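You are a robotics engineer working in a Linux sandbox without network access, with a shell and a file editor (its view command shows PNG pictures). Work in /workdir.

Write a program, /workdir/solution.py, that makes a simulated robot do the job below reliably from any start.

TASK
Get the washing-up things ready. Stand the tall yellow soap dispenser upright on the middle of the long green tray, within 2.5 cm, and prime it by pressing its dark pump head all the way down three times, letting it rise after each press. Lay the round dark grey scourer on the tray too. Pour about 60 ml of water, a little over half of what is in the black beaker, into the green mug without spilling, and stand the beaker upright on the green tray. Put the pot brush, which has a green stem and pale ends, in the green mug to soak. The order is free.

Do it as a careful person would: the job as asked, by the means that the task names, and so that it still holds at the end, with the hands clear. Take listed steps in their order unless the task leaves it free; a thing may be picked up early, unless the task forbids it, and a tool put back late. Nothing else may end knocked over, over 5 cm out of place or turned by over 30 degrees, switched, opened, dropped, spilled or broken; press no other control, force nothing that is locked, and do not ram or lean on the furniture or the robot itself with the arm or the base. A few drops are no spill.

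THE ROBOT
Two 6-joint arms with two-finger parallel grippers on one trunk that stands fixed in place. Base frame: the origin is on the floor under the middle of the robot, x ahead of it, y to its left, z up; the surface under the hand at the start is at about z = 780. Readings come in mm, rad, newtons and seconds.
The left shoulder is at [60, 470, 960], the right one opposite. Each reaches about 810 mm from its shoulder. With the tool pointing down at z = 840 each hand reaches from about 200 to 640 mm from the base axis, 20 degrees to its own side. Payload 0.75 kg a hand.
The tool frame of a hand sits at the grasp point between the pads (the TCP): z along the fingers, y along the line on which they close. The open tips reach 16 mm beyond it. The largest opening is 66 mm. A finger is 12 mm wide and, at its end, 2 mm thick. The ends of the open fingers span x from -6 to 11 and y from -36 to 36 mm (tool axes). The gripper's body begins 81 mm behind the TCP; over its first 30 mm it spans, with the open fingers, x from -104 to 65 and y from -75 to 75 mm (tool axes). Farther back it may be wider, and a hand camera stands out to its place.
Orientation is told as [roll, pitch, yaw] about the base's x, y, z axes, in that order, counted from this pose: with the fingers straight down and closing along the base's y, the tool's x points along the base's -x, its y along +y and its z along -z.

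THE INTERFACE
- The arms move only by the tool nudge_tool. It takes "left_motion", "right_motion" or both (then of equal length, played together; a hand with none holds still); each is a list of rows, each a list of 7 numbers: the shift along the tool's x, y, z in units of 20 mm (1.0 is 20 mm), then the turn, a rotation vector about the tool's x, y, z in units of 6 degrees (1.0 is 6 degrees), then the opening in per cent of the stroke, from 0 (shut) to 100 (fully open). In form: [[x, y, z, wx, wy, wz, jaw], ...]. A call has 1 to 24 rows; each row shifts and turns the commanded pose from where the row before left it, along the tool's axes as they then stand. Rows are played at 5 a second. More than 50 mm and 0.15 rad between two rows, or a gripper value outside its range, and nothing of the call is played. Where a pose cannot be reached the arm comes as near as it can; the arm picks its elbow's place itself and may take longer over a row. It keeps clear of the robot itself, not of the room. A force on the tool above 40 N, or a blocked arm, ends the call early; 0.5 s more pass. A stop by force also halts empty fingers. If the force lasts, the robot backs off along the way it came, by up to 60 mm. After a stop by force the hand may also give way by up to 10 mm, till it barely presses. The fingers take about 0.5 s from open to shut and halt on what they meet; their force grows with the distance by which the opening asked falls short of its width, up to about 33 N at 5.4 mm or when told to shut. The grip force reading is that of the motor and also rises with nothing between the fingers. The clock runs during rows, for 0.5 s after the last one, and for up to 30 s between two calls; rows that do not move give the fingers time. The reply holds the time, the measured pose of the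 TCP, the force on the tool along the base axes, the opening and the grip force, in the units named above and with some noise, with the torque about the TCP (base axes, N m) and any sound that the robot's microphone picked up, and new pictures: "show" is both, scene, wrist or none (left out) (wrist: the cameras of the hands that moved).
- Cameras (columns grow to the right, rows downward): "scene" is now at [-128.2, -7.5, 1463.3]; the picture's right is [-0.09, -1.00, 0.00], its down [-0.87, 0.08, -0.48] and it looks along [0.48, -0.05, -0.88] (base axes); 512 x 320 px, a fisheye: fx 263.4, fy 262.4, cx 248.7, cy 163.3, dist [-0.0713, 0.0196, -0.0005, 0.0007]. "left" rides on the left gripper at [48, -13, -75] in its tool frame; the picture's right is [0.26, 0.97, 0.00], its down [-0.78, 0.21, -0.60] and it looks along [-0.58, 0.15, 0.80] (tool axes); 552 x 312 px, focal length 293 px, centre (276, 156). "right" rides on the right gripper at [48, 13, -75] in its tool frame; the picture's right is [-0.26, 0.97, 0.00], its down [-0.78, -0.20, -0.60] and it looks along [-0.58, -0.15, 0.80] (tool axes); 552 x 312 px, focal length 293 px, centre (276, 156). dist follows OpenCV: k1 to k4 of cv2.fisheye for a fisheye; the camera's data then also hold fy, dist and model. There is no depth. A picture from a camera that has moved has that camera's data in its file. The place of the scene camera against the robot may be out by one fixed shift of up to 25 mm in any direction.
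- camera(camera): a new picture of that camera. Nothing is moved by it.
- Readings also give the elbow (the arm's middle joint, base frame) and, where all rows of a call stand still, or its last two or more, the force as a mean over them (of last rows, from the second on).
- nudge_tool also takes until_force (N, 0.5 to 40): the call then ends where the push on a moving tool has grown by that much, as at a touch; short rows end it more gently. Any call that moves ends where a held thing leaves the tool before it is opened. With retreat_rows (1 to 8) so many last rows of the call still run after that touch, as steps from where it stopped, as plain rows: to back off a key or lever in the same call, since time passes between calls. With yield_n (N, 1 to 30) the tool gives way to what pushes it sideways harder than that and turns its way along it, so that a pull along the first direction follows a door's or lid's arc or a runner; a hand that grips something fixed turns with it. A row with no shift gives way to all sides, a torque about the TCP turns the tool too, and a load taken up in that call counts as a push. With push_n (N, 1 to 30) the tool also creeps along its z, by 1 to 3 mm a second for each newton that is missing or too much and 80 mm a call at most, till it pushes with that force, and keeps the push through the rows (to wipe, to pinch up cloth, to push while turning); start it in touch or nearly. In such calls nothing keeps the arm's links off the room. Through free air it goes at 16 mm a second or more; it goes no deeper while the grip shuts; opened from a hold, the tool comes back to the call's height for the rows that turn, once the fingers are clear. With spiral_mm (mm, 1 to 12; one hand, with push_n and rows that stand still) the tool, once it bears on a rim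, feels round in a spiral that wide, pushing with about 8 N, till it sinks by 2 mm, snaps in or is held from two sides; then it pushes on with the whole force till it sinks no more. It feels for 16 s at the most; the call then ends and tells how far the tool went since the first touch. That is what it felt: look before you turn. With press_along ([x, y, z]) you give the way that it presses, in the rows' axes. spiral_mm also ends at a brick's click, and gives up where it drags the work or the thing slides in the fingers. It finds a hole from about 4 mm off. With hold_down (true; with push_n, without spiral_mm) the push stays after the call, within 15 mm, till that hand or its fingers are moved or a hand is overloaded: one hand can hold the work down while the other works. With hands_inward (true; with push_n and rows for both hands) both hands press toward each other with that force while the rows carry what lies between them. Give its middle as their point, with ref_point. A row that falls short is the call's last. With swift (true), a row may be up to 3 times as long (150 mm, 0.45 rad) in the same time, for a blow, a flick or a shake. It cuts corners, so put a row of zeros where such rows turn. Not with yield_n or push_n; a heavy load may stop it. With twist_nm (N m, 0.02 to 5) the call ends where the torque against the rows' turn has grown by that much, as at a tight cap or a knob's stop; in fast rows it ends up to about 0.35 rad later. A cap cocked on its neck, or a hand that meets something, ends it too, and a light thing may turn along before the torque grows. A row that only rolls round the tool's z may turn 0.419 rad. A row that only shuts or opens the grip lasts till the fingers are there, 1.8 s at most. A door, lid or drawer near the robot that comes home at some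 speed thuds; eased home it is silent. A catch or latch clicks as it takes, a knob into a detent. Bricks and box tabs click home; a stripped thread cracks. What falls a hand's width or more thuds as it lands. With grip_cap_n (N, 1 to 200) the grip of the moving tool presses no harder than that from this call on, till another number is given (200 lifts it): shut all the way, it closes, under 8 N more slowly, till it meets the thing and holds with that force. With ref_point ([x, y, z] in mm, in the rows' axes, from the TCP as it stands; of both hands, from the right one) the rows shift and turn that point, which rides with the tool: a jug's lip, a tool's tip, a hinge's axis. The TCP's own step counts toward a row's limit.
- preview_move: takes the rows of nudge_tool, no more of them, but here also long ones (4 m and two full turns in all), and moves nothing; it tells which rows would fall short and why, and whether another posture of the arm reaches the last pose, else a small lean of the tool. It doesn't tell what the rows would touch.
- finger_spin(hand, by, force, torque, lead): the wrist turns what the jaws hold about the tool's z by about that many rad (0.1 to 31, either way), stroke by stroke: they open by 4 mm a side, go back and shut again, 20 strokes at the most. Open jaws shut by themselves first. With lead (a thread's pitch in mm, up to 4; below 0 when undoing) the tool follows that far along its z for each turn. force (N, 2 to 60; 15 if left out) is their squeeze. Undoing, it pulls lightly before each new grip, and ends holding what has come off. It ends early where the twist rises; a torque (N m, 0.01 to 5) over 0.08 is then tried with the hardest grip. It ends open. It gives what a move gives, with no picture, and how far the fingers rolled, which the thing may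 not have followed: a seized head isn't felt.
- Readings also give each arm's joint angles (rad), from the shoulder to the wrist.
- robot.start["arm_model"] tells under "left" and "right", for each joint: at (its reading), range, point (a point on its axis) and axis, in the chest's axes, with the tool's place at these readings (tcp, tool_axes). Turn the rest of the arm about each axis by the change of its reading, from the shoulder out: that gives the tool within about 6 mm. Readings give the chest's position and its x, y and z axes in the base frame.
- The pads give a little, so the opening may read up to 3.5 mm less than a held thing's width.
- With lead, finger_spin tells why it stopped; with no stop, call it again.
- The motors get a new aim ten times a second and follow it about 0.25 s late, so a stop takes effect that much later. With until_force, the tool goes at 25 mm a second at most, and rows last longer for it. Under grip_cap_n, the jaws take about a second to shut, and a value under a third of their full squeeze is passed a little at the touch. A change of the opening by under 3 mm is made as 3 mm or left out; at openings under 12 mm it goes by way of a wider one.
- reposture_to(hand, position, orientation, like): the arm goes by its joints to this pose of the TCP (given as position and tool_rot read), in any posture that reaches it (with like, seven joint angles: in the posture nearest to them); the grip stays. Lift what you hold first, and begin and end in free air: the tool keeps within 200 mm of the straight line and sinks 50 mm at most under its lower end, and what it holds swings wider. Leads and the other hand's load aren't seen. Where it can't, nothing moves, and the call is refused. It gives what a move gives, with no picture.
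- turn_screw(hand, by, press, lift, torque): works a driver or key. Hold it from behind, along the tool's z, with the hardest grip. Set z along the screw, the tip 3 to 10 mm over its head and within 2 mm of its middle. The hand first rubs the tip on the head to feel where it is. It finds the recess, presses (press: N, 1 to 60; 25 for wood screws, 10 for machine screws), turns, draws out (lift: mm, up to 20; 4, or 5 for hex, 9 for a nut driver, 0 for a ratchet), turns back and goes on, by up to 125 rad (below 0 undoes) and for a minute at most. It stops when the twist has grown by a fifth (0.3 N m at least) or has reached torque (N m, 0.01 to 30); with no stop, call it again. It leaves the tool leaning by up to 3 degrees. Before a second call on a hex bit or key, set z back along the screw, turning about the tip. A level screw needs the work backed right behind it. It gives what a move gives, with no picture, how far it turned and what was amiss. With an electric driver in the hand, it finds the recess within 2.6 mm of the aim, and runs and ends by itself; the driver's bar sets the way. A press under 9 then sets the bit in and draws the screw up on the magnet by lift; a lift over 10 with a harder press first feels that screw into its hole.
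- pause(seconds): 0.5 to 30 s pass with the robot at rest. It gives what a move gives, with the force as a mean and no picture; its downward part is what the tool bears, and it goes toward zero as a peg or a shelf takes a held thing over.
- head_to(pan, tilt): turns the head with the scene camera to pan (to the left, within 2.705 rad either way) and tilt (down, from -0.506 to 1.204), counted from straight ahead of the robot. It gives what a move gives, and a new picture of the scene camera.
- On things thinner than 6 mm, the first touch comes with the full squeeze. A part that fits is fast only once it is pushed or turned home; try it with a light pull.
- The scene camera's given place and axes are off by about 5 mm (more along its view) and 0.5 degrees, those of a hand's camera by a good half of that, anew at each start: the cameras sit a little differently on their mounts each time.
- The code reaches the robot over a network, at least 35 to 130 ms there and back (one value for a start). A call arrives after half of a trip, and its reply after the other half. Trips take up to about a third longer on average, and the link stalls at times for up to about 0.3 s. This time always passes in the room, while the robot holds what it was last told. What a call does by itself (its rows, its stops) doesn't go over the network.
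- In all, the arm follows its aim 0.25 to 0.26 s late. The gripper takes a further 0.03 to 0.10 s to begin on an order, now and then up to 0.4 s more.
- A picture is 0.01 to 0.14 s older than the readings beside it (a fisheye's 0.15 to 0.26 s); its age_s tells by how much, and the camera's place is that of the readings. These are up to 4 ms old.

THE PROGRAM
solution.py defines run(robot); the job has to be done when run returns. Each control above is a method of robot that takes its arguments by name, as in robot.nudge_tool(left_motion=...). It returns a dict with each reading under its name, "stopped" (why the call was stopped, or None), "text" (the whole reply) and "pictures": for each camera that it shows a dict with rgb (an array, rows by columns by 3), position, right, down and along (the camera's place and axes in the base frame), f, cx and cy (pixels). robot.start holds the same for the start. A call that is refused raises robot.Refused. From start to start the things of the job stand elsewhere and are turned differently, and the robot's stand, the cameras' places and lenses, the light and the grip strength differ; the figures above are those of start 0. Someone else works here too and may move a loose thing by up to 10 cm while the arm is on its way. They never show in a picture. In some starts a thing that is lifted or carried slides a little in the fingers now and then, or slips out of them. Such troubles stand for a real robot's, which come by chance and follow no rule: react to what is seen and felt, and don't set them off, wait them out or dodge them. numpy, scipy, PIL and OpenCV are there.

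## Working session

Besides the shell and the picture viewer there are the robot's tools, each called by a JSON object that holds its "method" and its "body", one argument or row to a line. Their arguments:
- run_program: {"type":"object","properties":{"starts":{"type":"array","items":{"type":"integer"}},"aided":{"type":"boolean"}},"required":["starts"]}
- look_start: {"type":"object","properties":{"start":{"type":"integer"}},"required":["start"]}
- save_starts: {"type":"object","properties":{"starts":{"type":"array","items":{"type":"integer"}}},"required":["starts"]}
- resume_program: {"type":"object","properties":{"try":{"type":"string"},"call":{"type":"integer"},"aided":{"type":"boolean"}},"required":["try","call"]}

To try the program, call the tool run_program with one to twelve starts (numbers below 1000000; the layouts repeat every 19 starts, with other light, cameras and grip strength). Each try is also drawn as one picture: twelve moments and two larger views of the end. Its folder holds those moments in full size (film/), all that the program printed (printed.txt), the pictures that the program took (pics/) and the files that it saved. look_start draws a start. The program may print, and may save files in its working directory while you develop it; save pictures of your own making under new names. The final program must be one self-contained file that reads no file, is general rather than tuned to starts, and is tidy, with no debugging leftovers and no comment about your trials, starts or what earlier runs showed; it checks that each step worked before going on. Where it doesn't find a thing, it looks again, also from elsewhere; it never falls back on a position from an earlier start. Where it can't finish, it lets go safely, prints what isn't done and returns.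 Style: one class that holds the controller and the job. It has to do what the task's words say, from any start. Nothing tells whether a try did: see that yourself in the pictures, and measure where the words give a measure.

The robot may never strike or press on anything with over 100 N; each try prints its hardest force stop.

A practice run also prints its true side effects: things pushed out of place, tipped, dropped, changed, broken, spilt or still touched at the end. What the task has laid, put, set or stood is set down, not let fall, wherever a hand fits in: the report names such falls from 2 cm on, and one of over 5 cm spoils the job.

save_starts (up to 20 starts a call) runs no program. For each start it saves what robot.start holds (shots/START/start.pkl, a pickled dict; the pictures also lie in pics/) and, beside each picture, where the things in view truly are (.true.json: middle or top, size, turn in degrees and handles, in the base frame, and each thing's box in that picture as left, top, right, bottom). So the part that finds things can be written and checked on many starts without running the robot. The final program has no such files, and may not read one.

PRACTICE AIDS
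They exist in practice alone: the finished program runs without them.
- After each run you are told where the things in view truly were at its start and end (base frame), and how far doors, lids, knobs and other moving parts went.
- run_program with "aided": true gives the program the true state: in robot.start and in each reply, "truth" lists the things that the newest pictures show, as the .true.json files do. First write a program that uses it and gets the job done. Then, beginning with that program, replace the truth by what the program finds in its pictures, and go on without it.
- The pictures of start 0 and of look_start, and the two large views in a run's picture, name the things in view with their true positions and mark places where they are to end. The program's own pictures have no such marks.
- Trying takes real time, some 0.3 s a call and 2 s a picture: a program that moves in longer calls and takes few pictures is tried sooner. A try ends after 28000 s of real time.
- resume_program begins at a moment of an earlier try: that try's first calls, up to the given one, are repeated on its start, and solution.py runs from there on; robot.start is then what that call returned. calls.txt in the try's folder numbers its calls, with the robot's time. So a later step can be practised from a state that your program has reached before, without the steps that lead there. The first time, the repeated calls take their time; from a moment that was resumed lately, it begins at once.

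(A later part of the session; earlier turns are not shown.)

```bash
cd /workdir; ls; wc -l src/*; ls runs 2>/dev/null | tail -20
```

```text
__pycache__
dev
m0.png
m1.png
m2.png
m3.png
pics
runs
shots
solution.py
src
start0
summ.py
   77 src/p1_head.py
  110 src/p2_geom.py
  234 src/p3_shapes.py
   51 src/p3b_class.py
  415 src/p4_see.py
  166 src/p5_move.py
  244 src/p6_plan.py
  386 src/p7_job.py
 1683 total
071_start112
071_start113
071_start114
071_start115
071_start116
071_start117
071_start118
071_start119
071_start120
071_start121
072_start122
072_start123
072_start124
072_start125
072_start126
072_start127
072_start128
072_start129
072_start130
072_start131
```

```bash
cd /workdir; cat src/p1_head.py src/p2_geom.py src/p3_shapes.py src/p3b_class.py
```

```text
"""Get the washing-up things ready.

The places of the things and the errors of the cameras and joints are kept in one Kalman filter,
which is fed by fitting the things' outlines to every picture. Grasps, set-downs and the pour are
chosen from many candidates by reach and clearance, and are played as joint paths that allow for
the joints' sag and friction. Lengths are in mm and angles in rad.
"""
import collections
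import contextlib
import itertools
from types import SimpleNamespace

import cv2
import numpy as np
from scipy import ndimage
from scipy.sparse import csgraph
from scipy.spatial.distance import cdist
from scipy.spatial.transform import Rotation

X, Y, Z = range(3)
DEG = np.pi / 180

# The robot.
HANDS = ("left", "right")
SIDE = {"left": 1, "right": -1}
OTHER = {"left": "right", "right": "left"}
SHOULDER = {"left": np.array([60.0, 470, 960]), "right": np.array([60.0, -470, 960])}
UPPER_ARM, FOREARM, HAND, ELBOW_SET = 305.9, 300.0, 199.7, 0.1967
JOINT_LOW = np.array([-3.054, -1.815, 0.035, -3.054, 0.06, -3.054])  # the wrist is never straightened
JOINT_HIGH = np.array([3.054, 1.222, 3.107, 3.054, 2.199, 3.054])
FRICTION = np.array([0.2, 0.4, 0.5, 0.2, 0.28, 0.25]) * DEG
FRICTION_BY_REACH = np.array([0, 0.74, 0, 0, 0, 0]) * DEG / 500
SAG_BY_REACH = np.array([0, 1.42, 0.37, 0, 0, 0]) * DEG / 500
TRIM_RANGE = np.array([[[-3], [-0.3]], [[3], [1.5]]]) * DEG  # of the sag and the friction learnt on the way
OPENING = 66.0
HEAD_TILT = 0.82
PLATFORM = np.array([156.0, 848])  # the x and z of the upper front edge of the robot's body
MAST = np.array([-130.0, 0, 150])  # the x, y and radius of the robot's neck and head
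EYE = np.array([48.0, -13, -74])  # the left hand's camera, in the tool frame
PAD = 3.5  # the middle of the fingertips, along the tool's x
TIP = np.array([8.0, 0, 16])  # the lower edge of the shut fingertips, in the tool frame
# Balls (x, y, z, radius) in the tool frame that cover the open fingers and the rest of the hand.
HAND_BALLS = np.array([(x, side * y, z, r) for side in (-1, 1) for x, y, z, r in
                       [(3.5, 36, 10, 6), (4, 39, -8, 9), (5, 44, -30, 15), (4, 48, -58, 22)]]
                      + [(0, y, -95, 20) for y in (-58, -30, 0, 30, 58)]
                      + [(-82, 0, -104, 27), (-48, 0, -108, 29), (46, -12, -92, 20), (46, 12, -92, 20),
                         (0, 0, -128, 42), (0, 0, -165, 40), (0, 0, -200, 38)])
# The outlines of the open fingertips as the left hand's camera sees them, in the tool frame.
FINGER_EDGES = np.array([[(21.2, -33, -17.9), (9.1, -33, 15.9), (-1.3, -33, 15.9), (-3.5, -33, -9.2)],
                         [(-7.3, 33, -10.0), (-1.9, 33, 16.6), (8.5, 33, 16.7), (20.3, 33, -21.3)]])
# What the fingers hide from the left hand's camera when open and when shut, in units of its focal length.
FINGER_OUTLINES = np.array([[[(-1.2, -0.27), (-0.29, -0.345), (-0.29, -0.16), (-0.89, 0.8), (-1.2, 0.8)],
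                             [(0.31, -0.19), (1.2, 0.26), (1.2, 0.8), (0.37, 0.8), (0.235, -0.05)]],
                            [[(-1.2, -0.33), (0.05, -0.27), (0.05, -0.09), (-0.15, 0.8), (-1.2, 0.8)],
                             [(-0.01, -0.26), (1.2, 0.2), (1.2, 0.8), (0.05, 0.8), (-0.03, -0.12)]]])

# The table and the things on it.
TABLE = 780.0
WORK_AREA = (200, 720), (-570, 480)  # the ranges of x and y
FLOOR = 4.0  # the thickness of the tray's, the mug's and the beaker's floor
# The colours of things against the table's wood, as mixtures of normal distributions:
# weight, then the middle and the spread of (redness, greenness, lightness).
COLOURS = {
    "wood": [(0.45, (-0.02, 0.02, 0.11), (0.035, 0.045, 0.1)), (0.36, (0.02, 0, -0.1), (0.035, 0.045, 0.12)),
             (0.13, (0.04, 0, -0.59), (0.06, 0.06, 0.25)), (0.06, (-0.08, 0, 0.28), (0.04, 0.05, 0.14))],
    "other": [(1.0, (-0.1, 0, -0.3), (0.4, 0.4, 0.8))],
    "yellow": [(0.6, (-0.13, 0.43, -0.12), (0.05, 0.08, 0.23)), (0.32, (-0.01, 0.31, -0.61), (0.06, 0.11, 0.22)),
               (0.08, (-0.26, 0.56, -0.66), (0.07, 0.1, 0.34))],
    "green": [(0.48, (-0.44, 0.49, -0.1), (0.055, 0.06, 0.24)), (0.32, (-0.33, 0.35, -0.07), (0.06, 0.07, 0.25)),
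              (0.11, (-0.34, 0.54, -0.9), (0.17, 0.16, 0.35)), (0.09, (-0.13, 0.2, -0.4), (0.07, 0.08, 0.21))],
    "black": [(0.44, (-0.23, 0.04, -1.42), (0.07, 0.14, 0.45)), (0.38, (-0.06, -0.03, -1.07), (0.09, 0.08, 0.31)),
              (0.18, (-0.34, 0.42, -1.32), (0.06, 0.14, 0.31))],
    "grey": [(0.72, (-0.26, -0.02, -0.45), (0.04, 0.04, 0.2)), (0.17, (-0.14, -0.05, -0.74), (0.07, 0.05, 0.4)),
             (0.11, (-0.32, 0.18, -0.74), (0.04, 0.1, 0.32))],
    "pale": [(0.77, (-0.3, -0.01, 0.45), (0.04, 0.04, 0.13)), (0.23, (-0.23, 0, 0.05), (0.08, 0.07, 0.25))],
    "stem": [(0.6, (-0.77, 0.97, -0.38), (0.14, 0.19, 0.2)), (0.4, (-1.06, 1.32, -0.6), (0.21, 0.24, 0.29))],
}


def turn(axis, angle):
    """Homogeneous rotations about a coordinate axis."""
    angle = np.asarray(angle, float)
    out = np.zeros(angle.shape + (4, 4)) + np.eye(4)
    i, j = (axis + 1) % 3, (axis + 2) % 3
    out[..., i, i] = out[..., j, j] = np.cos(angle)
    out[..., j, i] = np.sin(angle)
    out[..., i, j] = -np.sin(angle)
    return out


def shift(x, y=None, z=None):
    """Homogeneous translations, from vectors or from their three components."""
    offset = np.asarray(x, float) if y is None else np.stack(np.broadcast_arrays(x, y, z), -1)
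    out = np.zeros(offset.shape[:-1] + (4, 4)) + np.eye(4)
    out[..., :3, 3] = offset
    return out


def from_vector(vector):
    """Poses from (shift, rotation vector)."""
    out = shift(vector[..., :3])
    out[..., :3, :3] = Rotation.from_rotvec(vector[..., 3:]).as_matrix()
    return out


def to_vector(pose):
    return np.concatenate([pose[..., :3, 3], Rotation.from_matrix(pose[..., :3, :3]).as_rotvec()], -1)


def place_of(pose):
    return pose[..., :3, 3]


def yaw_of(pose):
    return np.arctan2(pose[Y, X], pose[X, X])


def transform(pose, points):
    return points @ np.swapaxes(pose[..., :3, :3], -1, -2) + pose[..., None, :3, 3]


def unit(vector):
    return vector / (np.linalg.norm(vector, axis=-1, keepdims=True) + 1e-9)


def excess(value, limit, scale):
    """Squared overshoot of a limit, in units of scale."""
    return (np.maximum(value - limit, 0) / scale) ** 2


def aimed(point, azimuth, dip):
    """Tool poses at point that close level and point along azimuth, dip below the horizon."""
    return shift(point) @ turn(Z, azimuth) @ turn(Y, np.pi / 2 + np.asarray(dip))


def bearing(hand, point):
    offset = point - SHOULDER[hand]
    return np.arctan2(offset[..., Y], offset[..., X])


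def links(hand, joints):
    """Poses of the elbow, the wrist and the tool."""
    q, sign = np.moveaxis(joints, -1, 0), -SIDE[hand]
    elbow = shift(SHOULDER[hand]) @ turn(Z, sign * q[0]) @ turn(Y, q[1] + ELBOW_SET) @ shift(0, 0, UPPER_ARM)
    wrist = elbow @ turn(Y, q[2] - ELBOW_SET) @ shift(0, 0, FOREARM)
    return elbow, wrist, wrist @ turn(Z, sign * q[3]) @ turn(Y, q[4]) @ turn(Z, sign * q[5]) @ shift(0, 0, HAND)


def forward(hand, joints):
    return links(hand, joints)[2]


def inverse(hand, tool):
    """Joint angles for tool poses, always with the wrist bent the same way; NaN if too far."""
    wrist = place_of(tool) - HAND * tool[..., :3, Z] - SHOULDER[hand]
    span = np.linalg.norm(wrist, axis=-1)
    waist = np.arctan2(wrist[..., Y], wrist[..., X])
    with np.errstate(invalid="ignore"):
        lean = np.arccos(wrist[..., Z] / span)
        upper = lean - np.arccos((UPPER_ARM ** 2 + span ** 2 - FOREARM ** 2) / (2 * UPPER_ARM * span))
        fore = lean + np.arccos((FOREARM ** 2 + span ** 2 - UPPER_ARM ** 2) / (2 * FOREARM * span))
    rest = turn(Y, -fore) @ turn(Z, -waist) @ tool
    sign = -SIDE[hand]
    return np.stack(np.broadcast_arrays(
        sign * waist, upper - ELBOW_SET, fore - upper + ELBOW_SET,
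        sign * np.arctan2(rest[..., Y, Z], rest[..., X, Z]), np.arccos(np.clip(rest[..., Z, Z], -1, 1)),
        sign * np.arctan2(rest[..., Z, Y], -rest[..., Z, X])), -1)


def strain(joints):
    """The cost of postures that stretch the arm, straighten the wrist, lean far back or near a joint's end."""
    beyond = np.maximum(joints - JOINT_HIGH, JOINT_LOW - joints).max(-1)
    return (excess(-joints[..., 2], -0.85, 0.22) + excess(-joints[..., 4], -0.42, 0.13)
            + excess(-joints[..., 1], 0.4, 0.1) + excess(beyond, -0.2, 0.1))


def between(start, end, spacing=12.0):
    """Poses along the straight way from start (left out) to end."""
    step = to_vector(np.linalg.inv(start) @ end)
    count = int(max(np.linalg.norm(step[:3]) / spacing, np.linalg.norm(step[3:]) / 0.06)) + 1
    return start @ from_vector(np.outer(np.arange(1, count + 1) / count, step))


def refine(path, spacing):
    """A joint path with points put in, so that no joint steps farther than spacing."""
    pieces = [np.linspace(a, b, int(np.abs(b - a).max() / spacing) + 2)[1:] for a, b in zip(path, path[1:])]
    return np.vstack([path[:1], *pieces])


def lathe(*rings):
    """Points on a round body, from rings (radius, height)."""
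    angles = np.linspace(0, 2 * np.pi, 48, endpoint=False)
    return np.array([(r * np.cos(a), r * np.sin(a), z) for r, z in rings for a in angles])


def slab(*layers, middle=0.0):
    """Points on a block, from layers (half length, half width, corner radius, height)."""
    return np.array([(middle + sx * (x - r + r * np.cos(a)), sy * (y - r + r * np.sin(a)), z)
                     for x, y, r, z in layers for sx in (-1, 1) for sy in (-1, 1)
                     for a in np.linspace(0, np.pi / 2, 5)])


def bar(half_length, half_width, bottom, top, middle=0.0):
    """Points on a level bar with rounded edges."""
    return slab(*[(half_length - inset, half_width - inset, 3.5 - inset, z) for inset, z in
                  [(3, bottom), (0, bottom + 3), (0, top - 3), (3, top)]], middle=middle)


def part(points, colour, use="find, fit"):
    """A convex part; its outline serves to "find" the thing, see it from "near", "fit" it finely or tell its "turn"."""
    return SimpleNamespace(points=points, colour=colour, use=use)


# Each thing's parts, in a frame at the middle of its foot.
PARTS = {
    "tray": [part(slab((118, 43, 16.7, 0), (120, 47.5, 20.7, 16)), "green", "find, fit, turn")],
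    "dispenser": [part(lathe((27.1, 0), (27.1, 148.6)), "yellow"),
                  part(lathe((27.1, 148.6), (11.8, 192.4)), "yellow", "find, fit, near"),
                  part(lathe((11.8, 192.4), (12.5, 215)), None),
                  part(bar(30.5, 9.5, 239.5, 251, middle=17.5), "black", "near, turn")],
    "mug": [part(lathe((31.7, 0), (39.8, 95)), "green"),
            part(slab((17, 4.5, 2, 70), (17, 4.5, 2, 79), middle=51), "green", "turn"),
            part(slab((4, 4.5, 2, 28), (4, 4.5, 2, 72), middle=64), "green", "turn")],
    "beaker": [part(lathe((25.2, 0), (31.8, 85)), "black")],
    "brush": [part(slab((18, 10.5, 3, 0), (19.2, 15, 3, 7), (19.2, 15, 3, 15), (17, 14, 3, 17.5)),
                   "pale", "find, fit, turn"),
              part(lathe((5.9, 18.4), (6.5, 103)), "stem", "find"),
              part(bar(18, 7.2, 103, 118), "pale", "find, turn")],
    "scourer": [part(lathe((20.3, 0), (26.6, 8), (26.6, 18), (15.5, 26)), "grey")],
}
# A brush that has fallen over is a shape of its own, between lying flat and on edge; LYING is its foot in a
# frame under its middle.
BRUSHES = ("brush", "fallen brush")
LYING = shift(-59, 0, 17.5) @ turn(Y, 92 * DEG)
PARTS["fallen brush"] = [
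    part(transform(LYING, slab((15, 15, 3, 0), (17, 17, 3, 7), (17, 17, 3, 17))), "pale", "find, fit, turn"),
    part(transform(LYING, PARTS["brush"][1].points), "stem", "find, fit, turn"),
    part(transform(LYING, bar(11, 11, 103, 118)), "pale", "find, turn")]
# The contrast from which a fit is taken for a thing that is being looked for.
SURE = {"tray": 0.6, "dispenser": 0.5, "mug": 0.55, "beaker": 0.5, "brush": 0.6, "scourer": 0.8, "fallen brush": 0.5}
HEIGHT = {name: max(piece.points[:, Z].max() for piece in parts) for name, parts in PARTS.items()}
# Upright cylinders (x, radius, bottom, top) that cover each thing.
COLUMNS = {
    "tray": [],
    "dispenser": [(0, 28, 0, 165), (0, 20, 165, 190), (0, 13, 190, 251), (20, 12, 239, 251), (38, 12, 239, 251)],
    "mug": [(0, 40, 0, 95), (55, 15, 20, 82)],
    "beaker": [(0, 32, 0, 85)],
    "brush": [(0, 25, 0, 19), (0, 7, 19, 103), (0, 21, 103, 118)],
    "scourer": [(0, 27, 0, 26)],
    "fallen brush": [(-50, 21, 0, 38), (-17, 16, 0, 25), (17, 16, 0, 25), (51, 20, 0, 36)],
}
# The inside of the vessels: the radius at the table's height and at the rim.
INSIDE = {"beaker": (22.8, 29.4), "mug": (29.2, 37.3)}
# How the water differs from a vessel's wall in (redness, greenness, lightness).
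WATER_SHADE = {"beaker": (0, 0, 1), "mug": (0.5, -1, 0)}

# How things are held: the height of the fingers' aim and how far the TCP stays short of it, the dips of the
# tool that will do, the least and the most that the opening reads in the hold, how much it widens to let go,
# and for setting down the height to come in at and the leeway.
GRASPS = {name: SimpleNamespace(height=height, short=short, dips=np.radians(dips), widths=widths, release=release,
                                hover=hover, leeway=leeway)
          for name, height, short, dips, widths, release, hover, leeway in [
              ("dispenser", 199, -2, [3, 9, 15, 21], (16, 28), 44, 58, 6),
              ("beaker", 39, 7, [26, 33, 40, 47, 54], (49, 60), 14, 45, 4),
              ("brush", 110, -12, [38, 52, 66, 80], (7, 21), 22, 45, 3),
              ("scourer", 16, 8, [32, 40, 48, 58, 70, 82], (47, 59), 9, 45, 3),
              ("fallen brush", 14, 9, [45, 56, 67, 78], (6, 44), 19, 45, 3)]}
RIGHTING = aimed([0, 0, 110], 0, np.radians([14, 24, 34, 44])) @ shift(-PAD, 0, -9)  # holds on a fallen brush's bar
HANGING = ("dispenser", "brush")  # held at the top, so that a small swing takes the foot far off
AZIMUTHS = np.arange(-72, 73, 12) * DEG  # of the tool, counted from the line from the shoulder
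VIEW_DIP = 60 * DEG
STAND_OFF = 65.0
CARRY_HEIGHT = 35.0  # things are carried low where there is room, so that a slip does little harm
SLIDE = 25.0  # how far down a thing is taken to have slid when the opening has changed
LIFTING_REACH = 560.0  # from the shoulder; farther out, the arm is slow to lift the heavy dispenser
TRAY_HALF = np.array([120, 47.5])
TRAY_BIAS = 2.5  # how much too near the robot the tray's outline is fitted
TRAY_END = 77.0  # from the tray's middle to the places of the beaker and the scourer
RELAY_COST = (5.0, 3.0)  # of a second move, for things that can fall over and for the scourer
HOPELESS = 20.0  # the cost from which a plan is not tried
PORTION = 60.0
POUR_GAP = 11.0
POUR_RATES = 9 * DEG, 15 * DEG  # down and up, in a row
POUR_LEAD = 11.7 * DEG  # how far a brisk pour tips beyond the tilt that would leave the rest in the beaker
POUR_SIDES = np.arange(-75, 76, 25) * DEG
OUTLET = np.array([[44.0, 0, 239]])  # where the soap leaves the dispenser's nozzle
PUMP_TRAVEL = 14.0
PRESSES = 3
MOST_FAILURES = 6
MOST_ROUNDS = 30

# What the filter estimates, and how far each may be out at first.
TURN_DOUBT = 0.3
STIR = 10.0  # how much farther a thing that has just been moved may go
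DOUBT = {
    "scene": [15, 15, 15] + [0.6 * DEG] * 3,
    **{hand: [2, 2, 4] + [0.4 * DEG] * 3 for hand in HANDS},
    **{hand + " joints": np.array([1.5, 1.3, 1.6, 2.5, 2.5, 2.5]) * DEG for hand in HANDS},
    "picture": [0.7, 0.7, 0.7] + [0.15 * DEG] * 3,
    "table": [3],
    **{name: [40, 40, TURN_DOUBT] for name in PARTS if name != "fallen brush"},
}
ENDS = np.cumsum([len(spread) for spread in DOUBT.values()])
SLOT = {key: slice(end - len(DOUBT[key]), end) for key, end in zip(DOUBT, ENDS)}
SLOT["fallen brush"] = SLOT["brush"]


def inner_radius(vessel, height):
    return np.interp(height, (0, HEIGHT[vessel]), INSIDE[vessel])


def volume(vessel, level):
    """The water in an upright vessel, in ml."""
    low, high = inner_radius(vessel, FLOOR), inner_radius(vessel, level)
    return np.pi * (level - FLOOR) * (low * low + low * high + high * high) / 3000


def brim_tilt(millilitres):
    """The tilt at which the beaker holds just so much."""
    tilts = np.linspace(90, 0, 46)[:, None] * DEG
    heights = np.linspace(FLOOR, HEIGHT["beaker"], 81)
    radii = inner_radius("beaker", heights)
    shore = np.clip((radii[-1] - (heights[-1] - heights) / np.tan(tilts + 1e-6)) / radii, -1, 1)
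    wet = radii ** 2 * (np.arccos(shore) - shore * np.sqrt(1 - shore ** 2))
    return np.interp(millilitres, wet.mean(1) * np.ptp(heights) / 1000, tilts[:, 0])


def pouring(mug, heading, tilt, gap):
    """Poses of the beaker, tipped toward heading, with its lip over the mug and its wall gap above the rim."""
    slope = 85.6 * DEG - tilt
    height = np.minimum(42 * np.tan(slope), HEIGHT["beaker"] * np.sin(slope)) + gap / np.maximum(np.cos(slope), 0.5)
    return (shift(mug) @ shift(0, 0, HEIGHT["mug"] + height) @ turn(Z, heading) @ turn(Y, tilt)
            @ shift(-31, 0, -HEIGHT["beaker"]))


def beside(mug, heading, height):
    """Poses of the upright beaker next to the mug, from which it tips toward heading."""
    return shift(mug) @ turn(Z, heading) @ shift(-100, 0, height)


def holds_on(name):
    """Tool poses on a thing, one for each dip, in a frame at its foot whose x is the tool's azimuth."""
    grasp = GRASPS[name]
    return aimed([0, 0, grasp.height], 0, grasp.dips) @ shift(-PAD, 0, -grasp.short)


def beyond_rim(tray, points):
    """How far outside the tray's rim points lie, seen from above; negative inside."""
    over = np.abs(transform(np.linalg.inv(tray), points)[..., :2]) - TRAY_HALF
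    return np.linalg.norm(np.maximum(over, 0), axis=-1) + np.minimum(over.max(-1), 0)


def dripping(tray, stances):
    """The cost of standing the dispenser on the tray so that its soap may miss the tray."""
    on_tray = beyond_rim(tray, place_of(stances)) < 0
    return on_tray * excess(beyond_rim(tray, transform(stances, OUTLET))[..., 0], -20, 5)


def nearness(gap):
    """A cost that sets in as a gap narrows, and rises steeply once it is gone."""
    return excess(-gap, -25, 25) + excess(-gap, 0, 4)


def project(view, camera, points):
    """The pixels and depths of points, seen from a camera pose."""
    local = (points - camera[..., None, :3, 3]) @ camera[..., :3, :3]
    depth = local[..., Z]
    flat = local[..., :2] / np.maximum(depth, 1)[..., None]
    if view.fisheye is not None:
        radius = np.hypot(flat[..., :1], flat[..., 1:]) + 1e-9
        angle = np.arctan(radius)
        flat = flat * (angle * np.polyval([*view.fisheye[::-1], 1], angle * angle) / radius)
    return flat * view.focal + view.centre, depth


def pick(image, pixels):
    """The image's values at the nearest pixels; beyond the border, the border's."""
    columns = np.clip(pixels[..., 0] + 0.5, 0, image.shape[1] - 1).astype(int)
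    rows = np.clip(pixels[..., 1] + 0.5, 0, image.shape[0] - 1).astype(int)
    return image[rows, columns]


def profile(image, pixels, normals, offsets):
    """The image's values along the normals through pixels, smoothed sideways."""
    total = 0
    for side in (-1, 0, 1):
        grid = (pixels + side * normals[:, ::-1] * [1, -1])[:, None] + normals[:, None] * offsets[:, None]
        total = total + cv2.remap(image, grid.astype(np.float32), None, cv2.INTER_LINEAR,
                                  borderMode=cv2.BORDER_REPLICATE)
    return total / 3


def hull_of(camera, points):
    """The corners of a convex body's outline, in order; None if it is mostly behind the camera."""
    local = (points - place_of(camera)) @ camera[:3, :3]
    ahead = local[:, Z] > 10
    if ahead.mean() < 0.6:
        return None
    flat = np.float32(1000 * local[ahead, :2] / local[ahead, 2:])
    return points[ahead][cv2.convexHull(flat, returnPoints=False)[:, 0]]


def rim_points(camera, corners, spacing):
    """Points spaced along an outline as it is seen (in rad), with its outward normals."""
    rays = corners - place_of(camera)
    ranges = np.linalg.norm(rays, axis=1)
    onward = np.roll(rays, -1, 0)
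    lengths = np.linalg.norm(unit(onward) - unit(rays), axis=1) + 1e-9
    starts = np.cumsum(lengths) - lengths
    count = int(lengths.sum() / spacing) + 3
    marks = (np.arange(count) + 0.5) * lengths.sum() / count
    side = np.searchsorted(starts, marks) - 1
    share = (marks - starts[side]) / lengths[side]
    share = share * ranges[side] / (share * ranges[side] + (1 - share) * np.roll(ranges, -1)[side])
    return corners[side] + share[:, None] * (onward - rays)[side], unit(np.cross(onward, rays))[side]


def within(camera, corners, points):
    """Whether points are seen inside an outline."""
    rays = corners - place_of(camera)
    return np.all(unit(points - place_of(camera)) @ unit(np.cross(np.roll(rays, -1, 0), rays)).T < 0.004, 1)


TURNS = np.arange(36) * 10 * DEG
RELIEF_STEP = 12.0
RELIEF_LEVELS = np.arange(15) * RELIEF_STEP
RELIEF_GRID = np.arange(204, 900, RELIEF_STEP), np.arange(-660, 661, RELIEF_STEP)
GLASS = 55.0, 135.0  # how far round a grey patch, and how high, clear glass may reach


class Setback(Exception):
    """A step did not work; the job looks again and goes on from what it then finds."""


class WashingUp:
    """The controller and the job."""

    def __init__(self, robot):
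        self.robot, self.readings = robot, robot.start
        self.state = np.zeros(ENDS[-1])
        self.doubt = np.diag(np.concatenate(list(DOUBT.values())) ** 2)
        self.things = {name: SimpleNamespace(found=False, doubtful=False, dropped=False, hand=None, grip=None,
                                             lift=0.0, stir=0.0, votes=None) for name in PARTS if name in DOUBT}
        self.arms = {hand: SimpleNamespace(command=None, sliding=np.zeros(6), trim=np.zeros((2, 6)), bare_trim=None,
                                           stopped=False, jaw=100.0, width=None, release=None, goal=None,
                                           seen_from=np.zeros(6))
                     for hand in HANDS}
        self.wood = {}
        self.cells = np.array([(x, y, TABLE) for x in RELIEF_GRID[X] for y in RELIEF_GRID[Y]])
        self.clear = np.zeros((len(RELIEF_LEVELS), len(self.cells)), bool)
        self.blocked = self.clear.copy()
        self.relief = np.where((self.cells[:, X] < 600) & (np.abs(self.cells[:, Y]) < 450), 0.0, 1.0)
        self.glass, self.room = 0.0, None
        self.in_mug, self.gauged, self.pours, self.presses = 0.0, True, 0, 0
        self.ready, self.task, self.failures = False, None, collections.Counter()
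        self.random = np.random.default_rng(0)

    def balls(self, hand, joints, load=False):
        """Centres and radii of balls that cover the fingers, the hand and the arm, and with load what is held."""
        elbow, wrist, tool = links(hand, joints + self.joint_errors(hand))
        shares = np.linspace(0, 1, 7)[1:, None]
        elbow, wrist = place_of(elbow)[..., None, :], place_of(wrist)[..., None, :]
        centres = [transform(tool, HAND_BALLS[:, :3]), wrist + shares * (elbow - wrist),
                   elbow + shares[:3] * (SHOULDER[hand] - elbow)]
        radii = [HAND_BALLS[:, 3], [36] * 9]
        name = load and self.held_by(hand)
        if name:
            body = np.array([(x, 0, z, radius) for x, radius, bottom, top in COLUMNS[name]
                             for z in np.arange(bottom + min(0.6 * radius, (top - bottom) / 2), top, radius)])
            centres.append(transform(tool @ self.things[name].grip, body[:, :3]))
            radii.append(body[:, 3])
        return np.concatenate(centres, -2), np.concatenate(radii)
```

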